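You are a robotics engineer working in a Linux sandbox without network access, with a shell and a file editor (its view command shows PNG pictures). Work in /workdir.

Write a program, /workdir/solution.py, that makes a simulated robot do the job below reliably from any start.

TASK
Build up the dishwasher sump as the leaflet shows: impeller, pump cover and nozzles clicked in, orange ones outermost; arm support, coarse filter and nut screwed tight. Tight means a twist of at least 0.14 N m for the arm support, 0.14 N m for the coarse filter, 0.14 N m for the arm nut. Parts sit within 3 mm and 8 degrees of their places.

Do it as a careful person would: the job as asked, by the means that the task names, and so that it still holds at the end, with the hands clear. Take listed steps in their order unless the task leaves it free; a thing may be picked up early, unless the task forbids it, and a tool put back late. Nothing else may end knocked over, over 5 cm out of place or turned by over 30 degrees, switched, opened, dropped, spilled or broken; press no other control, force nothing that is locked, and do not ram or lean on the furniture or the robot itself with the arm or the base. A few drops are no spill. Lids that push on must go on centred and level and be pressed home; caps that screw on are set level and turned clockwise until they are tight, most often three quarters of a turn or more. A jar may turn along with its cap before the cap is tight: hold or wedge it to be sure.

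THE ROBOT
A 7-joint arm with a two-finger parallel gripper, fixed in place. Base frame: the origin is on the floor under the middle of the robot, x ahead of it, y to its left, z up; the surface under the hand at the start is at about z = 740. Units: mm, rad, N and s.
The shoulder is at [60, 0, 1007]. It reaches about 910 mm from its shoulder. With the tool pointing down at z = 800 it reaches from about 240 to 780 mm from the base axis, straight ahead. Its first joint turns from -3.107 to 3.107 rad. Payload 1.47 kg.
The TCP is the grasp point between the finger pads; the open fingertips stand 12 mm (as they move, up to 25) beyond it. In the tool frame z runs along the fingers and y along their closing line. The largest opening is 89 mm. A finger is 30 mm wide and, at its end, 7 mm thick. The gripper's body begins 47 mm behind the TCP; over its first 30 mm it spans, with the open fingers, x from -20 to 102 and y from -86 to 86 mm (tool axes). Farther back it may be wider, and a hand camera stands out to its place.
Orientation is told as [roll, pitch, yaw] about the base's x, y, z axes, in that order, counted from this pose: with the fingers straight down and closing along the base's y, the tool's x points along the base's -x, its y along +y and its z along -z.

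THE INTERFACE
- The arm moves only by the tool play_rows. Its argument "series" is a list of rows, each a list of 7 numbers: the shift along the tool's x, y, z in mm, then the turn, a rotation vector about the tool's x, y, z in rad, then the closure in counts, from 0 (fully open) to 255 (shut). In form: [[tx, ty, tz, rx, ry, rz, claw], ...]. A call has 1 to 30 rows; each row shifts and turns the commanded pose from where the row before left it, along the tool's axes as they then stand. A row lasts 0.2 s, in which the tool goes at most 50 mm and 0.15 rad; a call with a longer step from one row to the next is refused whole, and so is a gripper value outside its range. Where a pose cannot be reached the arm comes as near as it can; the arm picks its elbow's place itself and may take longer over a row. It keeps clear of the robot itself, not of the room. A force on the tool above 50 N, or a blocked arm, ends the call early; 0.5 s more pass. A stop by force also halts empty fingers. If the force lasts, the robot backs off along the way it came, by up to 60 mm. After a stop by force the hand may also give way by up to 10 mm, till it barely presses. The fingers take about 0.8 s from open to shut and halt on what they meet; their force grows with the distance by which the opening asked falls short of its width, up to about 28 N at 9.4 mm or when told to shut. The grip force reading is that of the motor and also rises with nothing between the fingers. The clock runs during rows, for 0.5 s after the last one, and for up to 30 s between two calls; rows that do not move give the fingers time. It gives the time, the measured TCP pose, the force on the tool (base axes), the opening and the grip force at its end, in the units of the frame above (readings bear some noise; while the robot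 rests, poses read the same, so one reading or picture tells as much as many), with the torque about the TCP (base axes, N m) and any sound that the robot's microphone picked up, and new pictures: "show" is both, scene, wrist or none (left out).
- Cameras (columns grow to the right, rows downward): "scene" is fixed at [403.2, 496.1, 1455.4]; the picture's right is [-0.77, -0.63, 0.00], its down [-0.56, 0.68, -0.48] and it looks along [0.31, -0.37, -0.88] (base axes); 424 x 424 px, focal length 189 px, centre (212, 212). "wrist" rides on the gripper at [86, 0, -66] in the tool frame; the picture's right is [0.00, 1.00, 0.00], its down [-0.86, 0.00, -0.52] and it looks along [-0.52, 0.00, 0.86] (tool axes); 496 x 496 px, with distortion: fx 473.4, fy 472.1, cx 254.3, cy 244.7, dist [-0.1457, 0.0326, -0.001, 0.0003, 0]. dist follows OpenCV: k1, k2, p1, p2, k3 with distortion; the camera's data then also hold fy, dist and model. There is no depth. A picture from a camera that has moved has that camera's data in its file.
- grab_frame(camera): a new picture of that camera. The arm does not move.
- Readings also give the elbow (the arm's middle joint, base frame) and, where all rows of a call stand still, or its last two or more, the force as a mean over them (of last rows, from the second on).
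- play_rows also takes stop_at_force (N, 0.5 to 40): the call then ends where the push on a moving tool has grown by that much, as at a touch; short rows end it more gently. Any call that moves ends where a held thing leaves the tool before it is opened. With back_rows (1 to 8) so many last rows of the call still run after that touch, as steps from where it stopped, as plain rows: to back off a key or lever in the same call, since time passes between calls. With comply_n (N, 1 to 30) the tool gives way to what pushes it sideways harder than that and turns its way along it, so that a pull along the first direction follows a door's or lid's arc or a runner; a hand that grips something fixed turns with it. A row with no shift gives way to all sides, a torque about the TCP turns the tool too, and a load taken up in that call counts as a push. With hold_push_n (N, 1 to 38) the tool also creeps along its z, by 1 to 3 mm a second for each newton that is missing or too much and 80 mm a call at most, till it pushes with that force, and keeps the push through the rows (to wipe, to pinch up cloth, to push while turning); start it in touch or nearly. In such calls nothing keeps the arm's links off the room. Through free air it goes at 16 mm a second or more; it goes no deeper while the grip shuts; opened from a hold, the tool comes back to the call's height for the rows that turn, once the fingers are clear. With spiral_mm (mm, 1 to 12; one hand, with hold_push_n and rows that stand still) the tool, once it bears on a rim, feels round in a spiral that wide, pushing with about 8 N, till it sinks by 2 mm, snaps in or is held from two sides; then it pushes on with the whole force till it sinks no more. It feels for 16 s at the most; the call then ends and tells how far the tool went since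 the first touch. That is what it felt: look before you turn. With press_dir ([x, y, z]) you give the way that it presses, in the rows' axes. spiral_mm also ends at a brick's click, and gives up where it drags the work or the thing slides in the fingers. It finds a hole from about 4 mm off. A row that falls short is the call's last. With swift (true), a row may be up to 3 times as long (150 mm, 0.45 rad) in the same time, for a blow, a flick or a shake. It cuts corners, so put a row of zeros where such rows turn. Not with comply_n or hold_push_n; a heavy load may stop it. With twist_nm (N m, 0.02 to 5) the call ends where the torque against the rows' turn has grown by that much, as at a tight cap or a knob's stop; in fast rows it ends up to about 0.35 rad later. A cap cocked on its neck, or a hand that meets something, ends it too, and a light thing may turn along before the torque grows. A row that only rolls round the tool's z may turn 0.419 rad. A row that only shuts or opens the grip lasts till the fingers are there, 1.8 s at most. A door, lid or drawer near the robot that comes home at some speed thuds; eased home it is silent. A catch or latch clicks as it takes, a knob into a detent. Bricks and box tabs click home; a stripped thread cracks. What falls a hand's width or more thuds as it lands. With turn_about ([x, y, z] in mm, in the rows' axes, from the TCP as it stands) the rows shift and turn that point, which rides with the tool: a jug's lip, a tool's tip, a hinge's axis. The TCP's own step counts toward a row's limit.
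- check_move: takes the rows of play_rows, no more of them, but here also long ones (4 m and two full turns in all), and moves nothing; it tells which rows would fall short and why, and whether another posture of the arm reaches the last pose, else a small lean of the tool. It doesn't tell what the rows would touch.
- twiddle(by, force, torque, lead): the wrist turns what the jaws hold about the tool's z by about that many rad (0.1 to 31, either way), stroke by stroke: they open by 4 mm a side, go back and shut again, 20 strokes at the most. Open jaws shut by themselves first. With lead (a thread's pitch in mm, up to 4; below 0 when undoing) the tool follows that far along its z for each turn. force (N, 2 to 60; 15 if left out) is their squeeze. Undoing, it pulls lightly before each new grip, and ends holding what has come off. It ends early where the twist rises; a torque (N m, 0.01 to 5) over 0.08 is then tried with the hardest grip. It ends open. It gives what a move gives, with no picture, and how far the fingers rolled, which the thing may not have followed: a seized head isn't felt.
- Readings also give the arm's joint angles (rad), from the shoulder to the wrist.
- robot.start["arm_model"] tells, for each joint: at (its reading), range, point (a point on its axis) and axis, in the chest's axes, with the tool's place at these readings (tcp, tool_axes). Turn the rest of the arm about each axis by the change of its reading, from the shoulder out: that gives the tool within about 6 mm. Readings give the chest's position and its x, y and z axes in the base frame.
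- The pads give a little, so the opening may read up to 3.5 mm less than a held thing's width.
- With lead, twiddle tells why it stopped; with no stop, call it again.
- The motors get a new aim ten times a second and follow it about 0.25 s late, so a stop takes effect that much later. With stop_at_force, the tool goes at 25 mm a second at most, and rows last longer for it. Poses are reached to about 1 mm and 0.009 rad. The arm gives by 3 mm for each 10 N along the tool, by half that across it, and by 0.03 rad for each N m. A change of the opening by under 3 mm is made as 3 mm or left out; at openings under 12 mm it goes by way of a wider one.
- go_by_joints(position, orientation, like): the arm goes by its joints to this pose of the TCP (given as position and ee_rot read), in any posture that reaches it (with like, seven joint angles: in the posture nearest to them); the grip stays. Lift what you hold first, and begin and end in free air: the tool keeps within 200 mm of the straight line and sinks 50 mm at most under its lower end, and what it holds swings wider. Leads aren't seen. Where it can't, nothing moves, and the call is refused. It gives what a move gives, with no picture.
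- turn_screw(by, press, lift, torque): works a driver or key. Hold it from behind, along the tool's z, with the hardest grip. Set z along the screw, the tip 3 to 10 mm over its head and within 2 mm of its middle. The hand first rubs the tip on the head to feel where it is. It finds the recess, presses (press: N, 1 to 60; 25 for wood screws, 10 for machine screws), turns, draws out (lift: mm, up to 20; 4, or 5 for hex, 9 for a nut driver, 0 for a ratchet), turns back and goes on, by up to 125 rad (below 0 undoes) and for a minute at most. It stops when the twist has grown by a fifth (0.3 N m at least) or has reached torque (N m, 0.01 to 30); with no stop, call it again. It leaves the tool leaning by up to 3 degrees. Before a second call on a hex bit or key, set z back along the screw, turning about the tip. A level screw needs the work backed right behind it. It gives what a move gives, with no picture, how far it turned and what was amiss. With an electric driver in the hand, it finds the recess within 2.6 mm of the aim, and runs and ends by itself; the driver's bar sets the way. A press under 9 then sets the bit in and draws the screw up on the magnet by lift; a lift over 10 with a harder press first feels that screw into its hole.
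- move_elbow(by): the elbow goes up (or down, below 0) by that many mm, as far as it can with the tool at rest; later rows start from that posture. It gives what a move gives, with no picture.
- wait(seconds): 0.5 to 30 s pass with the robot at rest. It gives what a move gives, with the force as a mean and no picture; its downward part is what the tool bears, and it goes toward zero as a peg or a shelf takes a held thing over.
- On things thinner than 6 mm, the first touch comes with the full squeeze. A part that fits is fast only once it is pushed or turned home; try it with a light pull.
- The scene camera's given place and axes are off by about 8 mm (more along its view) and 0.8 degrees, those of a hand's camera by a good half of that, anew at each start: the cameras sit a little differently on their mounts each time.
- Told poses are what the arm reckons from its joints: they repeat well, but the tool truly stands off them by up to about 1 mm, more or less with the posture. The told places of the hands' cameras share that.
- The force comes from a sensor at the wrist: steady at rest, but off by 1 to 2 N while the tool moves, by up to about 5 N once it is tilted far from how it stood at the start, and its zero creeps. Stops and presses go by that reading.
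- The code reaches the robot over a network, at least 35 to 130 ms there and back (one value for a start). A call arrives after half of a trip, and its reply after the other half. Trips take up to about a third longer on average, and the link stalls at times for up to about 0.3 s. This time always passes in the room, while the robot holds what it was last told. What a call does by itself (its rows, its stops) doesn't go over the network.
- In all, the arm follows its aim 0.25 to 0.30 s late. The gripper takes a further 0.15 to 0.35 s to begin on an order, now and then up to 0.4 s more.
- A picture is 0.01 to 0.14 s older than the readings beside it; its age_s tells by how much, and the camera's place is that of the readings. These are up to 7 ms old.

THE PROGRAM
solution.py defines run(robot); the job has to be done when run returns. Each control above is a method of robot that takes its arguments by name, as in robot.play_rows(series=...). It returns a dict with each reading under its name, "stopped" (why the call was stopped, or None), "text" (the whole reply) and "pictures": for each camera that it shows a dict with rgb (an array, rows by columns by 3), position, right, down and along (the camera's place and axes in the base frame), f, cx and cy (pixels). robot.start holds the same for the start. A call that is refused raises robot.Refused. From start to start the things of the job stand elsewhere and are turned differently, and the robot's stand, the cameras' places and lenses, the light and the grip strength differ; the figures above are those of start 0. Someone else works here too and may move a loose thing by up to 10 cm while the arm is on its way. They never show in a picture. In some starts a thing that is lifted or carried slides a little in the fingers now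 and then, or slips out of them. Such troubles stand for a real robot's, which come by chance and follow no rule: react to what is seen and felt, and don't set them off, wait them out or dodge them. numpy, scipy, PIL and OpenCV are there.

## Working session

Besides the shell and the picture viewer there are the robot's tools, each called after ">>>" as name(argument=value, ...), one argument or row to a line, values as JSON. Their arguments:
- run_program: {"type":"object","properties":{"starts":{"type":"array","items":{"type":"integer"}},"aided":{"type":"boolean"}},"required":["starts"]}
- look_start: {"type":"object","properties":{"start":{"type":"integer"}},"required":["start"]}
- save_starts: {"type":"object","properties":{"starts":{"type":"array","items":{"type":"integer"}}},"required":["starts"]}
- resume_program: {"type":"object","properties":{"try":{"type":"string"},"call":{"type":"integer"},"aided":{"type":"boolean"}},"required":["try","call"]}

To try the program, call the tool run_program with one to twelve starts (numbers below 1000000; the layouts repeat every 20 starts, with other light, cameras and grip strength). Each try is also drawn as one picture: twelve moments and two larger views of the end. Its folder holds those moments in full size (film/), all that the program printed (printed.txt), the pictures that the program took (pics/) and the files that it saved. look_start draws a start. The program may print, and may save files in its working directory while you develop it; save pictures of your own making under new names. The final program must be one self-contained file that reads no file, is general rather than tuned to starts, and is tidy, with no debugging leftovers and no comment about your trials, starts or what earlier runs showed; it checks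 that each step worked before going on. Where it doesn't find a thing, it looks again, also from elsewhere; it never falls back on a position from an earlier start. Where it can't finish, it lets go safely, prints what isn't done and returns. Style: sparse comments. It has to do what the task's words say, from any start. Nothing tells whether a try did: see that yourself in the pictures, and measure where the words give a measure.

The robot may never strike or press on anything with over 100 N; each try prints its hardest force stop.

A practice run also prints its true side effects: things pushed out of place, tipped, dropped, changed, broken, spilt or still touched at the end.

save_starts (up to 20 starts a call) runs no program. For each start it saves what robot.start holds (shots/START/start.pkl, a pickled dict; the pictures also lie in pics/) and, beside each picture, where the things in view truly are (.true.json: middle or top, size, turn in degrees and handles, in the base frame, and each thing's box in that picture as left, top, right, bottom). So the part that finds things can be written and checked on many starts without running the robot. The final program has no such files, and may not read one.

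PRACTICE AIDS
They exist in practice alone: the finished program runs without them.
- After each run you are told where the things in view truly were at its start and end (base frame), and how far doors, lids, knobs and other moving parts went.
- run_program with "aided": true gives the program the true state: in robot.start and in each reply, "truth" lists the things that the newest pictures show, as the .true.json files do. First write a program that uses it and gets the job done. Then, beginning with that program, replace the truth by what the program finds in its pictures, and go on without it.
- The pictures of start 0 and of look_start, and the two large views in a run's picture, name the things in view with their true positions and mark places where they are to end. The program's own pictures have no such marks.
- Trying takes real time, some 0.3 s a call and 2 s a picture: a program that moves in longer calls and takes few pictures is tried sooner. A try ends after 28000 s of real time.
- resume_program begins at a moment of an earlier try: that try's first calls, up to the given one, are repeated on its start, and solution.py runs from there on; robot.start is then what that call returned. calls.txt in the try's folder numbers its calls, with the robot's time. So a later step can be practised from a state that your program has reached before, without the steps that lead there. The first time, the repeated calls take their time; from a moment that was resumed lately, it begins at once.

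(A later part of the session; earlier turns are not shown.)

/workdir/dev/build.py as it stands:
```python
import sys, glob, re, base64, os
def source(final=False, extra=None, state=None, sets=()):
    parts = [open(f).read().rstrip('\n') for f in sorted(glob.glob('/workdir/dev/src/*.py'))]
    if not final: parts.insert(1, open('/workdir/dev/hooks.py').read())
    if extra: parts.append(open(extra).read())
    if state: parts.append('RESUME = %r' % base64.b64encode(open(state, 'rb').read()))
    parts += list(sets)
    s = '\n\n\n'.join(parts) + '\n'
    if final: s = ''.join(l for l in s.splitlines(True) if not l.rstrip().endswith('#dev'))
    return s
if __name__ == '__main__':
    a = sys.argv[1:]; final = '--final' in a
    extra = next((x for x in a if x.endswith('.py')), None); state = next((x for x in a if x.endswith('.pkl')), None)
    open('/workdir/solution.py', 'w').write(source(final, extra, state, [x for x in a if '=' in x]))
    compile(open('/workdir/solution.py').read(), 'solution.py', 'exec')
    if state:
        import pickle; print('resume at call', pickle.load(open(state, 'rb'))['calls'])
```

```bash
cd /workdir && cat dev/src/h_job.py dev/hooks.py
```

```text
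class Step(NamedTuple):
    """A part, its seat on its base and how far it goes in. From its catch on, it clicks in by force or is screwed."""
    part: str
    seat: tuple
    travel: float
    catch: float = 0.0
    force: float = 0.0
    pitch: float = 0.0
    base: str = 'sump'


STEPS = [
    Step('diverter disc', (*NECK, 36.2), 14),
    Step('check valve', (*DRAIN, 34.2), 8),
    Step('impeller', (*PUMP, 36.2), 11, 1.1, force=20),
    Step('pump cover', (*PUMP, 36.2), 18, 1.1, force=20),
    Step('arm support', (*NECK, 42.8), 11, 6, pitch=3),
    Step('filter screen', (0, 0, 66), 91),
    Step('fine filter', (*WELL, 4.4), 76),
    Step('coarse filter', (*WELL, 8), 83, 4, pitch=4),
    Step('bearing ring', (*NECK, 106), 51),
    Step('spray arm', (*NECK, 116), 41),
    *(Step('orange nozzle' if jet == JETS[-1] else 'blue nozzle', (side * jet, 0, 9), 7, 7, force=12, base='spray arm')
      for side in (-1, 1) for jet in JETS),
    Step('thrust washer', (*NECK, 136), 21),
    Step('arm nut', (*NECK, 144.3), 12.5, 7.7, pitch=1.25),
]
TIGHT = 0.21


class Job(Handler):
    """Goes through the leaflet's steps."""

    def __init__(self, robot):
        super().__init__(robot)
        self.done = 0

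    @property
    def sump(self):
        return self.named('sump')[0]

    def seats(self, step):
        period = SHAPES[step.part].period if not step.pitch else 0
        place = self.named(step.base)[0].pose.out(np.array(step.seat, float))
        return [Pose(place, turn(Z * (self.sump.pose.yaw + angle))) for angle in np.arange(0, 6.2, period or np.pi / 12)]

    def loose_part(self, name):
        parts = [body for body in self.named(name) if body.carrier is None]
        return min(parts, key=lambda body: norm(body.middle - self.arm.pose.p)) if parts else self.search(name)

    def fetch(self, step):
        """Gets the part into the fingers the right way up, by way of the table if need be."""
        for _ in range(6):
            body = self.search(step.part) if step.part in self.last_seen else self.loose_part(step.part)
            grasp, rest = self.planner(body).route(self.seats(step))
            log('route', body.name, body.middle, grasp.hold, np.degrees(grasp.lean), grasp.cost, rest and rest.p)  #dev
            if self.pick(body, grasp):
                if rest is None:
                    return body
                self.put_down(rest)
        raise Trouble(f'the {step.part} could not be taken up')

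    def fit_sump(self, view):
        """Measures the sump, which may have crept; tells whether it is there."""
        sump = self.sump
        if len(self.eye.outline(sump, sump.pose, view)) < 60:
            log('sump hidden')  #dev
            return True
        for reach, least in (1.2, 0.6), (5, 0.5), (14, 0.42):
            pose, share = self.eye.fit(sump, [view], [slide(X, reach), slide(Y, reach), spin(Z, reach / 120)])
            report('base', self, sump, pose, share, view)  #dev
            if share > least:
                sump.pose = pose
                return True
        return False

    def find_sump(self):
        """Finds the sump after it was moved; what is mounted in it goes along."""
        sump = self.sump
        mounted = [body for body in self.eye.bodies if body.carrier not in (None, self.arm)]
        self.eye.bodies = [body for body in self.eye.bodies if body not in mounted]
        self.forget(sump)
        try:
            found = self.search('sump')
            self.eye.bodies.remove(found)
            sump.pose = found.pose
        finally:
            self.eye.bodies += [sump, *mounted]

    def fit_spray_arm(self, view):
        """Measures how the spray arm has turned and tipped on its spindle."""
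        body = self.named('spray arm')[0]
        tip, shifts = spin(body.pose.R[:, 1], 0.05), [slide(X, 1), slide(Y, 1)]
        for moves, fine, least in (([spin(Z, 0.12), tip], shifts, 0.5), ([spin(Z, 0.1), *np.multiply(shifts, 5)], [tip], 0.5),
                                   ([spin(Z, 0.8), tip], shifts, 0.35)):
            pose, share = self.eye.fit(body, [view], moves, fine=[*fine, slide(Z, 0.7)])
            report('base', self, body, pose, share, view)  #dev
            if share > least:
                body.pose = pose
                return
        raise Trouble('the spray arm is not where it should be')

    def bring(self, body, step):
        """Takes the held part over its seat and measures both; gives the seat."""
        base = self.named(step.base)[0]
        for _ in range(3):
            places = self.planner(body).places(self.grasp, self.seats(step), 0.5 * bool(step.pitch))
            seats = [seat for _, seat in places[:4]]
            i, view = self.travel(*((seat + Z * (step.travel + 25)) @ body.local.inverse() for seat in seats))
            local = base.pose.inverse() @ seats[i]
            self.measure_load(view)
            if self.fit_sump(view):
                if step.base == 'spray arm':
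                    self.fit_spray_arm(view)
                return base.pose @ local
            self.find_sump()
        raise Trouble('the sump is not where it should be')

    def lower(self, body, goal, step):
        """Lets the part down until it bears at the goal; it feels for the opening if it lands on a rim."""
        tool = goal @ body.local.inverse()
        self.check(self.arm.move(tool + Z * (step.travel - step.catch + 6), 10, 0))
        for attempt in range(3):
            if attempt:
                self.arm.play([], 5, hold_push_n=9, spiral_mm=4, press_dir=(-Z @ self.arm.pose.R).tolist())
                tool = self.arm.pose + Z * min(goal.p[2] - body.pose.p[2], 0)
            touched = self.arm.move(tool + Z * -5, 4, stop_at_force=4)['stopped']
            log('contact', body.pose.p - goal.p)  #dev
            if not touched or not self.holding():
                break
            if body.pose.p[2] < goal.p[2] + 1.6 or self.slid_to(body, goal):
                return
        raise Trouble(f'the {body.name} did not go in')

    def slid_to(self, body, goal):
        """Whether the part, having slid in the fingers, is at the goal although the hand is not."""
        view, moves = self.look(), [slide(X, 1.2), slide(Y, 1.2)]
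        here = self.eye.fit(body, [view], moves)
        there = self.eye.fit(body, [view], moves, goal)
        report('here', self, body, *here, view)  #dev
        report('there', self, body, *there, view)  #dev
        if there[1] > max(here[1] + 0.1, 0.4):
            body.pose = there[0]
            return True
        return False

    def slide_in(self, body, seat):
        """Lands a nozzle beside its hole and slides it there, as a touch on the rim would set the spray arm spinning."""
        outward = flat(bearing(seat.p - self.named('spray arm')[0].pose.p))
        tool = seat @ body.local.inverse() + 8 * outward
        self.check(self.arm.move(tool + Z * 12, 10, 1))
        if not self.arm.move(tool + Z * -12, 3, stop_at_force=3)['stopped'] or not self.holding():
            raise Trouble(f'the {body.name} did not meet the spray arm')
        log('contact', body.pose.p - seat.p)  #dev
        self.arm.move(self.arm.pose + (seat.p - outward - body.pose.p) * [1, 1, 0], 1.2, 1)
        log('slid', body.pose.p - seat.p)  #dev

    def push(self, force):
        """Pushes down, leaning inward as the arm gives outward; tells whether a snap was heard."""
        way = 0.13 * flat(bearing(self.chain.base - self.arm.pose.p)) - Z
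        self.arm.move(self.arm.pose + 30 * way, 1.2, 0, stop_at_force=force)
        return 'snap' in self.arm.heard

    def press(self, body, step):
        """Pushes the part, harder and harder, until it snaps in."""
        if not any(self.push(step.force * share) for share in (0.5, 0.7, 1, 1.4)):
            raise Trouble(f'the {body.name} did not click in')

    def wind(self, seat, angle, pitch, **options):
        """Turns clockwise round the seat and down along its thread, with a light push."""
        start = self.arm.aim + Z * (self.arm.pose.p[2] - self.arm.aim.p[2] - 1.8)
        angles = np.linspace(0, angle, int(angle / 0.08) + 2)[1:]
        poses = [start.turned(turn(-Z * a), seat.p) + Z * (-pitch * a / (2 * np.pi)) for a in angles]
        stopped = self.arm.follow(poses, 0, **options)['stopped']
        if self.arm.width < self.grasp.hold.width - 5:
            raise Trouble(f'the fingers lost the {self.held.name}')
        return stopped

    def screw(self, body, seat, step):
        """Turns the part, stroke by stroke, until it is tight."""
        self.arm.play([], 2)
        slack = self.arm.twist
        for _ in range(int(8 + 5 * step.catch / step.pitch)):
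            if self.arm.q[6] > 2.3:
                self.regrip(body, seat)
            stopped = self.wind(seat, min(2.4 - self.arm.q[6], 2.3), step.pitch, twist_nm=0.12)
            log('screw', self.arm.q[6], body.pose.p - seat.p, self.arm.twist - slack)  #dev
            for _ in range(14 if stopped or self.arm.twist > slack + 0.1 else 0):
                self.wind(seat, 0.04, step.pitch)
                log('tighten', self.arm.q[6], body.pose.p - seat.p, self.arm.twist - slack)  #dev
                if self.arm.twist > slack + TIGHT:
                    return
        raise Trouble(f'the {body.name} did not get tight')

    def regrip(self, body, seat):
        """Lets go of the part, turns back and takes it again, centred on its seat."""
        keyed = bool(body.shape.period)
        back = np.pi if keyed else 4.3
        body.ride(None)
        body.pose = Pose([*seat.p[:2], max(body.pose.p[2], seat.p[2])], turn(Z * body.pose.yaw))
        tool = Pose(body.pose.out(self.grasp.tool.p), turn(Z * back) @ swing(self.arm.pose.axis, -Z) @ self.arm.pose.R)
        self.arm.grip(self.grasp.hold.opened(46 if keyed else 10))
        self.arm.move(Pose(tool.p, self.arm.pose.R), rest=0)
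        self.arm.play(np.tile([0, 0, 0, 0, 0, -back / 12], (12, 1)), 1)
        self.arm.settle()
        self.arm.move(tool, rest=1)
        self.arm.grip(0)
        body.ride(self.arm)
        probe(self, 'regrip')  #dev

    def insert(self, body, step):
        base = self.named(step.base)[0]
        seat = self.bring(body, step)
        self.arm.heard = ''
        if step.base == 'spray arm':
            self.slide_in(body, seat)
        else:
            self.lower(body, seat + Z * step.catch, step)
        if step.force:
            self.press(body, step)
        if step.pitch:
            self.screw(body, seat, step)
            seat = seat.turned(turn(Z * (body.pose.yaw - seat.yaw)), seat.p)
        log('in', body.pose.p - seat.p)  #dev
        self.release()
        body.pose, body.fast = seat, bool(step.pitch)
        body.ride(base)
        seated(self, body)  #dev

    def turn_spray_arm(self, yaw):
        """Turns the spray arm on its spindle."""
        body = self.named('spray arm')[0]
        space = self.space(body, *(other for other in self.eye.bodies if other.carrier is body))
        angle = wrap(yaw - body.pose.yaw)
        for grasp, by in itertools.product(self.planner(body).grasps((0,)), (angle, angle - np.sign(angle) * 2 * np.pi)):
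            tool = body.pose @ grasp.tool
            poses = [tool.turned(turn(Z * a), body.pose.p) for a in np.linspace(0, by, 28)]
            tips = np.vstack([pose.out(grasp.tool.into(np.outer([-156, 156], X) + 25 * Z)) for pose in poses])
            if (space.reachable(poses, self.chain.solve(tool)) and space.round_points(tips) > 12
                    and min(space.round_hand(pose, grasp.opening) for pose in poses) > 2):
                break
        else:
            raise Trouble('there is no room to turn the spray arm')
        self.arm.grip(grasp.opening)
        view = self.travel(tool.back(self.hover_distance(body, grasp)))[1]
        self.fit_sump(view)
        self.fit_spray_arm(view)
        self.close_on(body, grasp)
        by += wrap(yaw - body.pose.yaw - by)
        self.arm.follow([self.arm.aim.turned(turn(Z * a), body.pose.p) for a in np.linspace(0, by, int(abs(by) / 0.1) + 2)[1:]])
        self.release()
        body.ride(self.sump)

    def carry_out(self, step):
        if step.base == 'spray arm':
            yaw = self.sump.pose.yaw + np.pi * (step.seat[0] > 0)
            body = self.named('spray arm')[0]
            if not any(other.carrier is body for other in self.eye.bodies):
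                body.pose = body.pose.turned(turn(Z * np.pi * round(wrap(yaw - body.pose.yaw) / np.pi)), body.middle)
            if abs(wrap(yaw - body.pose.yaw)) > 0.3:
                self.turn_spray_arm(yaw)
        self.insert(self.fetch(step), step)

    def finish(self):
        """Sets the spray arm along the sump, and takes the hand away."""
        body = self.named('spray arm')[0]
        self.arm.move(self.arm.pose + Z * 60, rest=0)
        self.fit_spray_arm(self.look())
        if abs(wrap(body.pose.yaw - self.sump.pose.yaw, np.pi)) > 0.06:
            self.turn_spray_arm(body.pose.yaw + wrap(self.sump.pose.yaw - body.pose.yaw, np.pi))
        self.arm.move(self.arm.pose + Z * (self.level + 330 - self.arm.pose.p[2]))

    def persist(self, action, *arguments):
        """Tries an action several times, each time from an empty hand."""
        for tries_left in reversed(range(4)):
            try:
                self.set_aside()
                return action(*arguments)
            except Trouble as trouble:
                log('TROUBLE', trouble)  #dev
                if not tries_left:
                    raise

    def work(self):
        self.explore()
        while self.done < len(STEPS):
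            checkpoint(self)  #dev
            self.persist(self.carry_out, STEPS[self.done])
            self.done += 1
        checkpoint(self)  #dev
        self.persist(self.finish)

    def give_up(self, trouble):
        with contextlib.suppress(Trouble):
            self.set_aside()
        self.arm.grip(OPEN)
        self.arm.move(self.arm.pose + Z * 80)
        print(f'Stopped, as {trouble}. Not done:', ', '.join(step.part for step in STEPS[self.done:]) or 'the last check')


def run(robot):
    robot = patched(robot)  #dev
    job = Job(robot)
    resume(job)  #dev
    try:
        job.work()
    except Trouble as trouble:
        job.give_up(trouble)
import pickle, os, time as _time
_LOG = None
_CALLS = [0]
_T = [0.0]
np.set_printoptions(suppress=True, precision=2, linewidth=200)
def log(*a):
    global _LOG
    if _LOG is None: _LOG = open('log.txt', 'w')
    print('[%d %.0f]' % (_CALLS[0], _T[0]), *a, file=_LOG, flush=True)
_LAST = [None]
def note_call(control, arguments):
    _LAST[0] = (control, {k: (len(v) if k == 'series' else v) for k, v in arguments.items() if k not in ('like', 'orientation', 'position', 'press_dir', 'turn_about') and v != 'none'})
    if control == 'go_by_joints': _LAST[0] = (control, np.array(arguments['like']))
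def trace(arm, reply):
    _T[0] = reply['t']
    if reply.get('pictures'): TRUTH['now'] = reply.get('truth')
    if _LAST[0] is None: return
    _CALLS[0] += 1
    known = ('stopped', 'text', 't', 'position', 'ee_rot', 'force', 'mean force', 'ft_torque', 'width', 'grasp_force', 'joint angles', 'elbow', "joints allow a turn about the tool's z of", 'pictures', 'chest position', 'chest axes', 'truth')
    extra = {k: v for k, v in reply.items() if k not in known}
    log('   .', _LAST[0][0][:5], _LAST[0][1], 'p', reply['position'], 'F', arm.force.round(1), 'T', reply['ft_torque'], 'w', reply['width'], 'STOP %s' % reply['stopped'][8:(45 if 'as was asked' in reply['stopped'] else 160)] if reply['stopped'] else '', {k: v for k, v in extra.items() if not k.startswith('stopped')} or '', 'dq %s' % (arm.q - _LAST[0][1]) if _LAST[0][0] == 'go_by_joints' and np.abs(arm.q - _LAST[0][1]).max() > 0.1 else '')
def save_view(name, reply, arm):
    pickle.dump(dict(pic=reply['pictures']['wrist'], p=arm.pose.p, R=arm.pose.R, q=arm.q, width=arm.width, truth=reply.get('truth')), open(name + '.pkl', 'wb'))
def overlay(eye, body, pose, view, zoom=2, crop=True):
    im = cv2.resize((255 * (view.rgb[..., ::-1] / 255.) ** .7).astype(np.uint8), None, fx=zoom, fy=zoom, interpolation=cv2.INTER_CUBIC)
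    edges = eye.outline(body, pose, view)
    if len(edges) < 3: return im
    _, px, n = eye.image(edges, pose, view); off, st = view.nearest_edges(px, n, 1.0)
    for u, d, s in zip(px, off, st): cv2.circle(im, tuple(np.round((u + .5) * zoom - .5).astype(int)), 1, (0, 255, 0) if abs(d) < .8 and s > .17 else (0, 0, 255), -1)
    if crop:
        lo, hi = (np.maximum(px.min(0) - 15, 0) * zoom).astype(int), ((px.max(0) + 15) * zoom).astype(int)
        im = im[lo[1]:hi[1], lo[0]:hi[0]]
    return im
SEEN = []
def seen(body, merit, ok): SEEN.append((body, merit, ok))
_N = [0]
TRUTH = {}
_NAMES = {'dishwasher sump': 'sump', 'pump impeller': 'impeller'}
def true_of(body, pose):
    m = pose.out(body.shape.middle)
    c = [t for t in TRUTH.get('now') or [] if _NAMES.get(t['name'], t['name']) == body.name]
    if not c: return ''
    t = min(c, key=lambda t: norm(np.array(t['centre']) - m))
    return 'ERR %s tilt %.1f/%.1f yaw %.1f/%.1f' % (m - t['centre'], np.degrees(between(pose.axis, Z)), t['tilt'], np.degrees(pose.yaw), t['yaw'])
def report(what, job, body, pose, share, view):
    _N[0] += 1
    d = (pose.out(body.shape.middle) - body.middle)
    log(what, '#%d' % _N[0], body.name, 'share %.2f' % share, 'moved', d, 'tool', d @ view.tool.R, 'rot', np.degrees(rotvec(pose.R @ body.pose.R.T) @ view.tool.R), true_of(body, pose))
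    cv2.imwrite('o%03d_%s_%s.jpg' % (_N[0], what, body.name.replace(' ', '')), overlay(job.eye, body, pose, view, 1, False), [cv2.IMWRITE_JPEG_QUALITY, 88])
    pickle.dump(dict(pic=view.picture, p=view.tool.p, R=view.tool.R, width=view.width, state=state_of(job), body=job.eye.bodies.index(body) if body in job.eye.bodies else None, truth=TRUTH.get('now')), open('o%03d.pkl' % _N[0], 'wb'))
def probe(job, what):
    if not PROBE: return
    view = job.look(); body = job.held; x, y, z = job.arm.pose.R.T
    report(what, job, body, *job.eye.fit(body, [view], [slide(X, 2), slide(Y, 2)]), view)
PROBE = True
def state_of(job):
    B = job.eye.bodies
    return dict(bodies=[(b.name, b.local.p, b.local.R, 'arm' if b.carrier is job.arm else B.index(b.carrier) if b.carrier else None) for b in B], mount=(job.eye.mount.p, job.eye.mount.R), level=job.level, wood=job.wood, table=job.chart.table,
                done=getattr(job, 'done', 0), aim=(job.arm.aim.p, job.arm.aim.R), claw=job.arm.claw, start=job.start, calls=_CALLS[0], n=_N[0])
def checkpoint(job):
    log('=== STEP', job.done, STEPS[job.done].part if job.done < len(STEPS) else 'end', 'after call', _CALLS[0], 'cpu %.0f' % _time.process_time())
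    pickle.dump(state_of(job), open('state%02d.pkl' % job.done, 'wb'))
    if job.done >= STOP_AT: raise KeyError('stop')
STOP_AT = 99
RESUME = None
def restore(job, s):
    job.eye.bodies = B = [Body(n, Pose(p, R)) for n, p, R, _ in s['bodies']]
    for b, (_, _, _, c) in zip(B, s['bodies']): b.carrier = job.arm if c == 'arm' else None if c is None else B[c]; b.fast = c not in ('arm', None) and b.name in ('arm support', 'coarse filter', 'arm nut')
    job.eye.mount, job.eye.calibrated, job.level, job.wood = Pose(*s['mount']), True, s['level'], s['wood']
    job.chart = Chart.__new__(Chart); job.chart.table = s['table']
_KEEP = ('arm_model', 'chest position', 'chest axes')
def _state():
    import base64
    return pickle.loads(base64.b64decode(RESUME))
def patched(robot):
    if RESUME is None: return robot
    class R2:
        start = {**robot.start, **_state()['start']}
        def __getattr__(self, k): return getattr(robot, k)
    return R2()
def resume(job):
    job.start = {k: job.arm.robot.start[k] for k in _KEEP}
    if RESUME is None: return
    s = _state(); restore(job, s); job.explore = lambda: None
    job.done, job.arm.aim, job.arm.claw = s['done'], Pose(*s['aim']), s['claw']; _CALLS[0] = s['calls']; _N[0] = s['n']
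def seated(job, body):
    view = job.look()
    if body.carrier.name == 'spray arm': job.fit_spray_arm(view)
    report('seated', job, body, *job.eye.fit(body, [view], [slide(Z, 1.5), slide(X, 1), slide(Y, 1)]), view)
```

```bash
cd /workdir && cat dev/t33.py && cat dev/off.py && cat dev/tune.py && cat dev/lg.sh && ls runs | tail -40
```

```text
import re, glob, sys, numpy as np
np.set_printoptions(suppress=True, precision=1, linewidth=200)
pat = re.compile(r'\[(\d+) \d+\] (still|slid) #(\d+) (.*) share (\S+) moved \[(.*?)\] tool \[(.*?)\] rot \[(.*?)\] (?:ERR \[(.*?)\] tilt (\S+)/(\S+))?')
v = lambda s: np.array(s.split(), float)
for f in sorted(sum((glob.glob('/workdir/runs/%s*/log.txt' % a) for a in sys.argv[1:]), [])):
    M = [m for m in map(pat.match, open(f)) if m]
    for a, b in zip(M[::2], M[1::2]):
        s0, s1 = float(a[5]), float(b[5]); used = s1 > 1.2 * s0 + 0.06
        e0 = v(a[9]) if a[9] else np.zeros(3); e1 = v(b[9]) if b[9] else np.zeros(3)
        if used or np.abs(e0).max() > 1.6 or s0 < 0.4 or (a[9] and abs(float(a[10]) - float(a[11])) > 1.6):
            print(f.split('/')[-2][4:].replace('start', ''), a[3], a[4][:10].ljust(10), 'USED' if used else '    ', s0, s1, 'still', v(a[7])[:1], 'err', e0, 'slid', v(b[7])[::2], v(b[8])[1].round(1), 'err', e1, 'tilt', a[10], b[10], a[11])
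import sys, glob, json, time; sys.path.insert(0, '/workdir/dev')
import build, os; open('/workdir/dev/sol%d.tmp' % os.getpid(), 'w').write(build.source()); os.replace('/workdir/dev/sol%d.tmp' % os.getpid(), '/workdir/dev/sol.py')
from sol import *
import sol
from mont import mont
def load(f, eye):
    d = pickle.load(open(f, 'rb')); v = View(d['pic'], Pose(d['p'], d['R']), d['width'], eye); v.d = d; return v
def fitsize(im, s):
    f = s / max(im.shape[:2]); return cv2.resize(im, None, fx=f, fy=f, interpolation=cv2.INTER_AREA if f < 1 else cv2.INTER_CUBIC)
NAMES = {'dishwasher sump': 'sump', 'pump impeller': 'impeller'}
MOUNTS = pickle.load(open('/workdir/tmp/mounts.pkl', 'rb'))
def scene(d):
    eye = Eye(); eye.mount = Pose(*MOUNTS[d]); eye.calibrated = True
    T = json.load(open(d + '/truth.json'))
    for t in T: t['name'] = NAMES.get(t['name'], t['name'])
    return eye, T, [load(f, eye) for f in sorted(glob.glob(d + '/v*.pkl'))]
DIRS = sorted(glob.glob('/workdir/runs/01[01]_start*'))
class _Rob:
    class Refused(Exception): pass
def job_from(f, q=None):
    """A job (without a robot) and the view, from a report's pickle."""
    d = pickle.load(open(f, 'rb')); s = d['state']; r = _Rob()
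    r.start = {**s['start'], 't': 0, 'position': d['p'], 'ee_rot': Rotation.from_matrix(d['R'] @ DOWN).as_euler('xyz'), 'joint angles': np.zeros(7), 'width': d['width'], 'force': [0, 0, 0], 'ft_torque': [0, 0, 0]}
    job = Job(r); job.start = s['start']; restore(job, s); job.done = s['done']; job.arm.q = job.chain.solve(job.arm.pose)
    job.held = next((b for b in job.eye.bodies if b.carrier is job.arm), None)
    v = View(d['pic'], job.arm.pose, d['width'], job.eye); TRUTH['now'] = d['truth']
    return job, v, None if d['body'] is None else job.eye.bodies[d['body']]
def pic_views(run, eye, first=1, count=12, width=88.8):
    out = []
    for f in sorted(glob.glob(run + '/pics/*_wrist.json'))[first:first + count]:
        j = json.load(open(f)); pic = dict(j); pic['rgb'] = cv2.imread(f[:-4] + 'png')[..., ::-1].copy()
        cam = Pose(j['position'], Rotation.from_matrix(np.array([j['right'], j['down'], j['along']]).T).as_matrix())
        out.append(View(pic, cam @ CAMERA.inverse(), width, eye))
    return out
from off import *
import sys
def S(name, P):
    g = lambda k: P[k]
    if name == 'arm support':
        return Shape('dark', Sweep([(0, P['zi']), (P['ri'], P['zi']), (P['ri'], P['ci']), (P['rm'], 0), (P['R'], 0), (P['R'], P['zc']), (P['Rc'], P['zt']), (P['rf'], P['zt']), (P['rf'], P['zf']), (P['rs'], P['zf']),
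                       (P['rs'], P['zs0']), (P['rs1'], P['zs']), (P['rb'], P['zs']), (P['rb'], P['zb0']), (P['rb1'], P['zb']), (0, P['zb'])]), tilts=(0, P['tilt']))
    if name == 'fine filter':
        return Shape('grey', Sweep([(P['ri'], 0), (P['r'], 0), (P['r'], P['z1']), (P['R'], P['z1']), (P['R'], P['H']), (P['ri'], P['H'])]), tilts=(0, 90))
    if name == 'coarse filter':
        return Shape('blue', Sweep([(0, P['z1']), (P['ri'], P['z1']), (P['ri'], 0), (P['r'], 0), (P['r'], P['z1']), (P['R'], P['z1']), (P['R'], P['z2']), (0, P['z2'])]),
        fittings=[block(1, P['z2'], P['H'], core=(P['a'], P['b']))], tilts=(0, P['tilt']), period=np.pi)
    if name.endswith('nozzle'):
        return Shape(name.split()[0], Sweep([(0, 0), (P['r0'], 0), (P['r'], P['z0']), (P['r'], P['z1']), (P['R'], P['z1']), (P['R'], P['z2']), (P['rt'], P['H']), (P['rh'], P['H']), (0, P['H'])]), tilts=(0, 90))
    if name == 'bearing ring':
        return Shape('white', Sweep([(P['ri'], 0), (P['R'], 0), (P['R'], P['H']), (P['rc'], P['H']), (P['ri'], P['zc'])]))
    if name == 'check valve':
        return Shape('red', Sweep([(0, 0), (P['r0'], 0), (P['R'], P['z0']), (P['R'], P['z1']), (P['r'], P['z1']), (P['r'], P['z2']), (P['rt'], P['H']), (0, P['H'])]), tilts=(0, 102))
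    if name == 'pump cover':
        return Shape('dark', Sweep([(0, 0), (P['R'], 0), (P['R'], P['z']), (P['r'], P['H']), (0, P['H'])]))
    if name == 'arm nut':
        return Shape('blue', Sweep([(0, 0), (P['R0'], 0), (P['R'], P['z']), (P['r'], P['H']), (0, P['H'])]))
    if name == 'thrust washer':
        return Shape('dark', Sweep([(P['ri'], 0), (P['R'], 0), (P['R'], P['H']), (P['rc'], P['H']), (P['ri'], P['zc'])]))
    if name == 'impeller':
        return Shape('white', Sweep([(P['ri'], 0), (P['R'], 0), (P['R'], P['z1']), (P['r'], P['z1']), (P['r'], P['z2']), (P['rt'], P['H']), (P['ri'], P['H'])]))
P0 = {'arm nut': dict(R0=15.3, R=15.3, z=13, r=13, H=16.5), 'thrust washer': dict(ri=10.5, R=16, H=8, rc=11.3, zc=7.2), 'arm support': dict(zi=14, ri=38.0, ci=1.3, rm=39.3, R=42, zc=16.5, Rc=40.5, zt=18, rf=15, zf=63, rs=10, zs0=101.5, rs1=8.7, zs=103, rb=4, zb0=112.3, rb1=3.3, zb=113, tilt=110.8),
      'fine filter': dict(ri=36, r=39, z1=76, R=40, H=86),
      'coarse filter': dict(z1=82.4, ri=21.5, r=24, R=41, z2=85.7, H=101, a=21, b=4.5, tilt=78),
      'blue nozzle': dict(r0=4, z0=0.8, r=4.8, z1=7, R=8.5, z2=16, rt=6, H=19.3, rh=1.8),
      'bearing ring': dict(ri=10.4, R=18, H=10, rc=11.4, zc=9),
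      'check valve': dict(r0=8, R=9.3, z0=1.3, z1=6, r=6, z2=22.4, rt=4.5, H=23.9),
      'pump cover': dict(R=23.4, z=23.5, r=21.9, H=25),
      'impeller': dict(ri=2.8, R=19.5, z1=2.5, r=7, z2=17, rt=6, H=18)}
name = sys.argv[1]; P = dict(P0[name]); most = int(sys.argv[2]) if len(sys.argv) > 2 else 16
cases = []
for f in sorted(glob.glob('/workdir/runs/0[12][0-9]_*/o*_%s.jpg' % name.replace(' ', ''))):
    kind = f.split('/')[-1].split('_')[1]
    if kind not in ('measure', 'closed', 'slid', 'regrip'): continue
    cases.append((kind, f[:f.rindex('/') + 5] + '.pkl'))
cases = cases[::max(1, len(cases) // most)]
data = []
SHAPES[name] = S(name, P)
for kind, f in cases:
    job, v, b = job_from(f); x, y, z = job.arm.pose.R.T
    job.eye.bodies = [o for o in job.eye.bodies if o is b]
    moves = loose_moves(b.shape, b.pose, 5, 0.1) if kind == 'measure' else [slide(x, 4), slide(z, 6), spin(y, 0.1)]
    fine = [] if kind == 'measure' else [slide(y, 1), spin(x, 0.02)] + [spin(b.pose.axis, 0.05)] * bool(b.shape.period)
    pose, sh = job.eye.fit(b, [v], moves, fine=fine)
    data.append([job, v, b, np.array([*moves, *fine]), pose, kind])
def score(P, keep=False):
    shape = S(name, P); tot = []
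    for d in data:
        job, v, b, moves, pose, kind = d; b.shape = shape
        if kind == 'measure':
            lying = pose.axis[2] < 0.99
            pose = shape.resting(pose.out(shape.middle), bearing(pose.axis) if lying else pose.yaw, shape.tilts[1] if lying else 0, job.level) if not (shape.period and lying) else pose + Z * (job.level - pose.out(shape.skin)[:, 2].min())
        pose, sh = job.eye.refine(b, pose, [v], moves, 1.0); tot.append(sh)
        if keep: d[4] = pose
    return np.array(tot)
best = score(P, True); print(len(data), 'start', best.round(2), best.mean())
for step in (0.8, 0.4, 0.4, 0.2):
    for k in P:
        for sgn in (1, -1):
            moved = False
            while True:
                Q = dict(P); Q[k] = round(P[k] + sgn * step, 2)
                s = score(Q)
                if s.mean() > best.mean() + 0.002: P = Q; best = score(P, True); moved = True
                else: break
            if moved: break
    print(step, '%.3f' % best.mean(), P, flush=True)
print(best.round(2), [d[5][0] for d in data])
ims = [fitsize(overlay(d[0].eye, d[2], d[4], d[1], 2), 330) for d in data[:12]]
mont(ims, '/workdir/tmp/tune_%s.png' % name.replace(' ', ''), 4)
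#!/bin/bash
# lg.sh RUN FROM TO: compact log of calls FROM..TO
awk -v a=$2 -v b=$3 '{n=substr($1,2)+0; if (n>=a && n<=b) print}' /workdir/runs/$1/log.txt | grep -v "\] way \|\] landed" | sed "s/play_ //; s/'series': //; s/stop_at_force/saf/; s/, 'show': 'wrist'/ pic/; s/; the commanded pose.*//; s/the force on the tool chang//; s/  */ /g; s/ moved \[[^]]*\]//" | cut -c1-${4:-190}
010_start24
010_start25
010_start26
010_start27
010_start28
010_start29
011_start30
011_start31
011_start32
011_start33
011_start34
011_start35
011_start36
011_start37
011_start38
011_start39
012_start7
013_start1
014_start1
015_start41
015_start42
015_start47
015_start53
016_start40
016_start43
016_start45
016_start46
017_start45
018_start45
019_start45
020_start45
021_start45
022_start61
022_start64
022_start67
022_start68
022_start69
022_start74
022_start76
022_start77
```

```bash
cd /workdir && python3 dev/t33.py 022 | cut -c1-230 | head -90
```

```text
61 7 check valv USED 0.34 0.57 still [-0.2] err [-0.5 -0.2 -0.3] slid [-5.4  5.3] 1.1 err [-5.7  0.5 -5.6] tilt 0.2 1.0 2.0
61 14 impeller        0.36 0.41 still [1.6] err [0.2 0.5 0.2] slid [-0.6  2.4] -0.2 err [-1.9  0.2 -2.2] tilt 0.3 0.1 1.0
61 19 pump cover USED 0.26 0.44 still [2.3] err [0.9 0.1 3.3] slid [-0.6  4.7] -2.3 err [-2.   0.4 -1.4] tilt 0.1 2.4 0.0
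61 26 arm suppor USED 0.38 0.58 still [1.] err [0.  0.4 0.2] slid [0.8 1.2] -0.0 err [-0.1  0.2 -1.1] tilt 110.6 110.6 111.0
61 32 arm suppor      0.36 0.31 still [-0.3] err [-0.1  1.2  0.1] slid [ 0.4 -1.4] -0.3 err [-0.7  1.7  1.5] tilt 0.3 0.6 0.0
61 45 fine filte      0.39 0.42 still [0.8] err [ 1.4  0.7 -0.6] slid [0.5 0.1] 0.6 err [ 1.2  0.5 -0.7] tilt 0.3 0.6 0.0
61 80 blue nozzl USED 0.51 0.7 still [-0.2] err [ 0.5  0.8 -0.3] slid [-2.7  2.7] -0.4 err [-2.   0.4 -3. ] tilt 0.4 0.1 0.0
61 96 blue nozzl USED 0.56 0.76 still [0.3] err [1.4 1.  0.8] slid [-2.6  3.3] -0.0 err [-1.2 -0.2 -2.5] tilt 0.2 0.2 0.0
61 103 blue nozzl USED 0.5 0.67 still [-1.] err [ 0.1  0.6 -0. ] slid [-3.2  2.4] -0.3 err [-2.   1.2 -2.4] tilt 0.3 0.5 1.0
61 107 blue nozzl      0.7 0.71 still [0.9] err [-1.6 -0.9 -2. ] slid [0.8 0.1] -0.3 err [-1.7 -1.1 -2.1] tilt 0.4 0.6 0.0
61 111 blue nozzl USED 0.52 0.7 still [-0.5] err [ 0.1  0.6 -0.3] slid [-3.   2.6] -0.3 err [-2.4  0.9 -2.9] tilt 0.2 0.4 0.0
61 115 blue nozzl      0.61 0.66 still [-0.] err [-1.5 -1.6 -2.6] slid [-0.  -0.2] -1.6 err [-1.5 -1.6 -2.4] tilt 0.1 1.6 2.0
61 139 arm nut         0.35 0.46 still [-0.1] err [-0.6  1.6 -1. ] slid [-6.3  5.9] -3.2 err [ 2.2 -4.  -6.9] tilt 0.1 3.1 0.0
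64 9 check valv USED 0.45 0.63 still [0.7] err [-0.7  0.  -0.4] slid [-1.1  1.8] -0.9 err [-1.9  0.7 -2.5] tilt 0.2 0.9 1.0
64 13 check valv USED 0.3 0.55 still [-1.4] err [-1.1 -0.4 -0.4] slid [-4.1  2.8] -1.2 err [-2.7 -2.6 -3.2] tilt 0.4 1.1 0.0
67 7 check valv      0.4 0.49 still [-0.3] err [-0.4  0.1 -0.3] slid [-7.6  7.2] 8.0 err [-4.4  2.  -9.5] tilt 0.1 7.9 2.0
67 10 check valv USED 0.23 0.58 still [-1.] err [-0.6 -0.2  0.3] slid [-4.2  3.5] -0.9 err [-3.6 -1.6 -3.1] tilt 0.3 0.6 1.0
67 45 fine filte      0.31 0.33 still [0.5] err [ 1.6  0.1 -0.2] slid [ 0.8 -2.4] 0.1 err [1.8 0.4 2.2] tilt 0.2 0.1 0.0
67 97 blue nozzl USED 0.51 0.7 still [0.3] err [-0.1  0.1 -0.3] slid [-2.2  2.5] -0.0 err [-2.5 -0.  -2.9] tilt 0.3 0.4 1.0
67 102 blue nozzl      0.63 0.65 still [0.7] err [-0.8  1.6 -2.6] slid [ 1.3 -0.7] -0.4 err [-0.5  1.1 -1.9] tilt 0.8 1.1 1.0
67 136 arm nut         0.36 0.47 still [0.5] err [ 0.   0.8 -0.1] slid [-0.8  1.5] 1.0 err [-0.7  0.1 -1.9] tilt 0.1 1.0 0.0
67 139 arm nut    USED 0.38 0.54 still [0.6] err [-0.1  0.  -0.3] slid [-0.9  1.7] 0.3 err [ 0.6 -1.3 -2. ] tilt 0.0 0.3 0.0
68 9 check valv USED 0.28 0.52 still [-2.1] err [-1.7 -0.2 -0.1] slid [-4.4  2.7] -0.5 err [-3.7 -1.2 -2.8] tilt 0.6 0.3 1.0
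68 26 arm suppor USED 0.37 0.61 still [-0.9] err [-0.3 -0.9  0.3] slid [-1.1  0.5] -0.3 err [-0.3 -1.1 -0.2] tilt 110.1 109.8 110.0
68 32 arm suppor USED 0.31 0.51 still [-0.1] err [0.  0.3 2.3] slid [-0.9  3.3] -0.2 err [ 0.5 -0.3 -1. ] tilt 0.1 0.1 0.0
68 46 fine filte      0.34 0.39 still [-0.9] err [ 0.3 -0.4  0.5] slid [-0.2  0.6] 1.1 err [ 0.9 -0.  -0.1] tilt 0.1 1.0 0.0
68 68 spray arm       0.31 0.36 still [-0.3] err [-0.  -0.2  0.3] slid [ 0.4 -0.6] 1.0 err [0.2 0.5 0.9] tilt 0.2 1.2 0.0
68 88 orange noz      0.58 0.68 still [-0.4] err [-0.3 -0.8  0.2] slid [-2.   1.6] 0.2 err [-1.6 -1.8 -1.4] tilt 0.3 0.5 2.0
68 101 blue nozzl USED 0.51 0.69 still [0.7] err [ 0.7 -0.2  0.3] slid [-1.5  2.2] -0.3 err [-1.5 -0.3 -1.9] tilt 0.3 0.2 0.0
68 119 orange noz USED 0.32 0.55 still [0.] err [-0.1 -0.4 -0.2] slid [-1.9  1.9] 0.2 err [-1.5 -1.7 -2.1] tilt 0.3 0.5 3.0
68 135 arm nut    USED 0.27 0.45 still [0.2] err [-0.8  0.9 -0. ] slid [-4.5  4. ] -1.8 err [ 2.8 -2.2 -4. ] tilt 0.1 1.7 0.0
69 7 check valv USED 0.26 0.57 still [-1.7] err [-1.9 -0.3 -0.7] slid [-4.2  3. ] -0.2 err [-4.2 -1.5 -3.7] tilt 0.1 0.3 0.0
69 28 arm suppor      0.44 0.55 still [-2.1] err [ 0.2 -0.8 -1.6] slid [-1.3 -0.8] 0.8 err [ 0.1 -1.4 -0.8] tilt 0.2 1.0 0.0
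69 41 fine filte      0.39 0.39 still [-1.4] err [ 0.1 -0.6 -0.4] slid [ 0.2 -2.3] 0.3 err [1.3 0.5 1.9] tilt 0.4 0.1 0.0
69 46 coarse fil      0.36 0.49 still [0.9] err [-0.6 -0.3 -0.5] slid [-0.5  5.6] 0.8 err [-2.9 -3.8 -4.5] tilt 0.2 0.8 0.0
69 49 coarse fil USED 0.38 0.52 still [-1.3] err [ 1.4 -0.6 -0. ] slid [-1.3  0.9] 0.7 err [ 1.3 -0.8 -0.9] tilt 0.4 0.3 0.0
69 122 arm nut    USED 0.33 0.5 still [0.3] err [-0.3 -0.1 -0.9] slid [-4.1  3.7] -2.1 err [ 2.9 -3.2 -4.6] tilt 0.2 1.9 0.0
74 7 check valv USED 0.31 0.54 still [-1.1] err [-2.1 -1.  -1.2] slid [-4.6  3.6] -0.2 err [-5.6 -1.5 -4.8] tilt 0.5 0.4 1.0
74 30 arm suppor      0.29 0.31 still [-1.4] err [ 0.6  0.8 -2.8] slid [-2.   5.7] 3.9 err [ 5.   4.  -4.7] tilt 0.0 3.9 0.0
74 38 filter scr USED 0.31 0.61 still [2.1] err [0.2 2.1 1.8] slid [0.5 2.5] 0.6 err [ 0.1  0.5 -0.7] tilt 0.2 0.7 0.0
74 45 fine filte USED 0.32 0.53 still [-0.5] err [-0.8 -0.4 -1.2] slid [ 1.9 -2.9] 0.2 err [ 1.1 -0.8  2.1] tilt 0.0 0.2 0.0
74 48 fine filte      0.3 0.37 still [1.6] err [ 0.7  0.2 -0.7] slid [ 1.7 -2.1] 0.1 err [0.9 0.1 1.4] tilt 0.0 0.1 0.0
74 53 coarse fil USED 0.35 0.59 still [-1.4] err [-1.4 -0.6  2.4] slid [1.7 1.3] 0.4 err [-0.9 -0.5 -0.9] tilt 0.1 0.4 0.0
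74 71 spray arm       0.32 0.35 still [-0.2] err [-1.  -0.4 -0.2] slid [-1.4  0.8] -0.6 err [-0.8 -1.6 -1. ] tilt 0.1 0.6 0.0
74 91 orange noz USED 0.54 0.71 still [-0.9] err [-0.2  0.6 -0.5] slid [-3.2  2. ] -0.9 err [-2.4 -0.1 -2.5] tilt 0.2 1.0 0.0
74 100 blue nozzl USED 0.49 0.7 still [-0.] err [-0.7 -0.2 -0.4] slid [-2.4  2.3] -0.5 err [-3.  -0.2 -2.6] tilt 0.1 0.5 0.0
74 108 blue nozzl USED 0.42 0.64 still [-0.6] err [-0.1 -0.1 -0.3] slid [-3.   2.4] -0.1 err [-2.5 -0.6 -2.6] tilt 0.2 0.2 2.0
74 115 orange noz USED 0.41 0.67 still [0.2] err [-0.7  0.6 -1.1] slid [-2.3  2.5] 0.4 err [-2.1 -1.5 -3.6] tilt 0.1 0.4 2.0
74 119 orange noz      0.62 0.63 still [-0.1] err [-2.1 -2.2 -3.2] slid [ 0.5 -0.6] -0.8 err [-1.9 -1.6 -2.7] tilt 0.2 0.9 2.0
74 137 arm nut    USED 0.35 0.54 still [0.1] err [-0.6  0.8 -1.6] slid [-1.7  1.8] 0.2 err [ 0.4 -0.8 -3.4] tilt 0.1 0.3 0.0
76 7 check valv USED 0.36 0.58 still [-1.3] err [-0.8 -2.1 -1.8] slid [-3.5  2. ] -1.4 err [-0.7 -4.2 -3.8] tilt 0.2 1.3 1.0
76 14 impeller        0.53 0.37 still [0.2] err [-1.6 -0.8 -1.7] slid [-2.8  3.3] -0.2 err [-4.6 -1.2 -5. ] tilt 0.1 0.3 0.0
76 24 arm suppor USED 0.37 0.55 still [-0.9] err [-0.6  2.2 -2.4] slid [ 0.3 -3. ] 0.2 err [-0.8 -0.7 -0.8] tilt 0.1 0.3 0.0
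76 39 fine filte      0.29 0.32 still [0.5] err [ 0.3  0.5 -1.3] slid [0.  0.7] -0.4 err [-0.2  0.4 -2. ] tilt 0.1 0.4 0.0
76 44 coarse fil USED 0.52 0.69 still [-0.5] err [-0.5  0.5 -1.5] slid [-0.2 -1. ] -0.2 err [-0.5 -0.4 -0.8] tilt 0.2 0.2 1.0
76 76 orange noz      0.67 0.72 still [-1.8] err [-1.3 -0.7 -1.1] slid [-3.4  1.8] 0.2 err [-2.9 -0.6 -2.8] tilt 0.3 0.2 2.0
76 122 arm nut         0.36 0.42 still [2.] err [ 1.5 -1.   1.4] slid [-0.6  3.6] -9.8 err [ 1.1 -0.9 -3. ] tilt 0.2 9.9 0.0
76 125 arm nut    USED 0.35 0.51 still [1.1] err [0. 0. 0.] slid [-1.4  2.5] -0.4 err [0. 0. 0.] tilt None None None
77 7 check valv USED 0.43 0.58 still [-0.7] err [-1.6 -0.3 -1.6] slid [-3.3  2.3] -1.5 err [-4.2 -0.3 -4. ] tilt 0.1 1.6 1.0
77 14 impeller   USED 0.23 0.59 still [-2.5] err [-0.3 -0.7 -1.1] slid [-5.   1.6] -0.4 err [-2.6 -0.3 -3.1] tilt 0.1 0.3 0.0
77 31 arm suppor USED 0.43 0.69 still [-1.4] err [-0.1 -2.  -0.9] slid [-1.5  0.8] -0.2 err [-0.1 -2.1 -1.7] tilt 111.0 110.9 111.0
77 34 arm suppor      0.51 0.58 still [-2.2] err [-0.1 -0.2 -2.4] slid [-1.8  0. ] 1.0 err [-0.  -0.1 -2. ] tilt 0.3 1.2 0.0
77 37 arm suppor      0.39 0.49 still [-0.4] err [-1.  -0.3  0.1] slid [-0.6  1. ] -0.4 err [-0.9 -0.6 -0.9] tilt 0.3 0.2 0.0
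77 52 fine filte      0.32 0.34 still [-0.2] err [ 0.  -0.4 -0.5] slid [-0.6  0.9] 0.3 err [-0.4 -0.2 -1.4] tilt 0.2 0.4 0.0
77 130 arm nut    USED 0.34 0.55 still [1.] err [0. 0. 0.] slid [-1.2  2. ] -0.5 err [0. 0. 0.] tilt None None None
```

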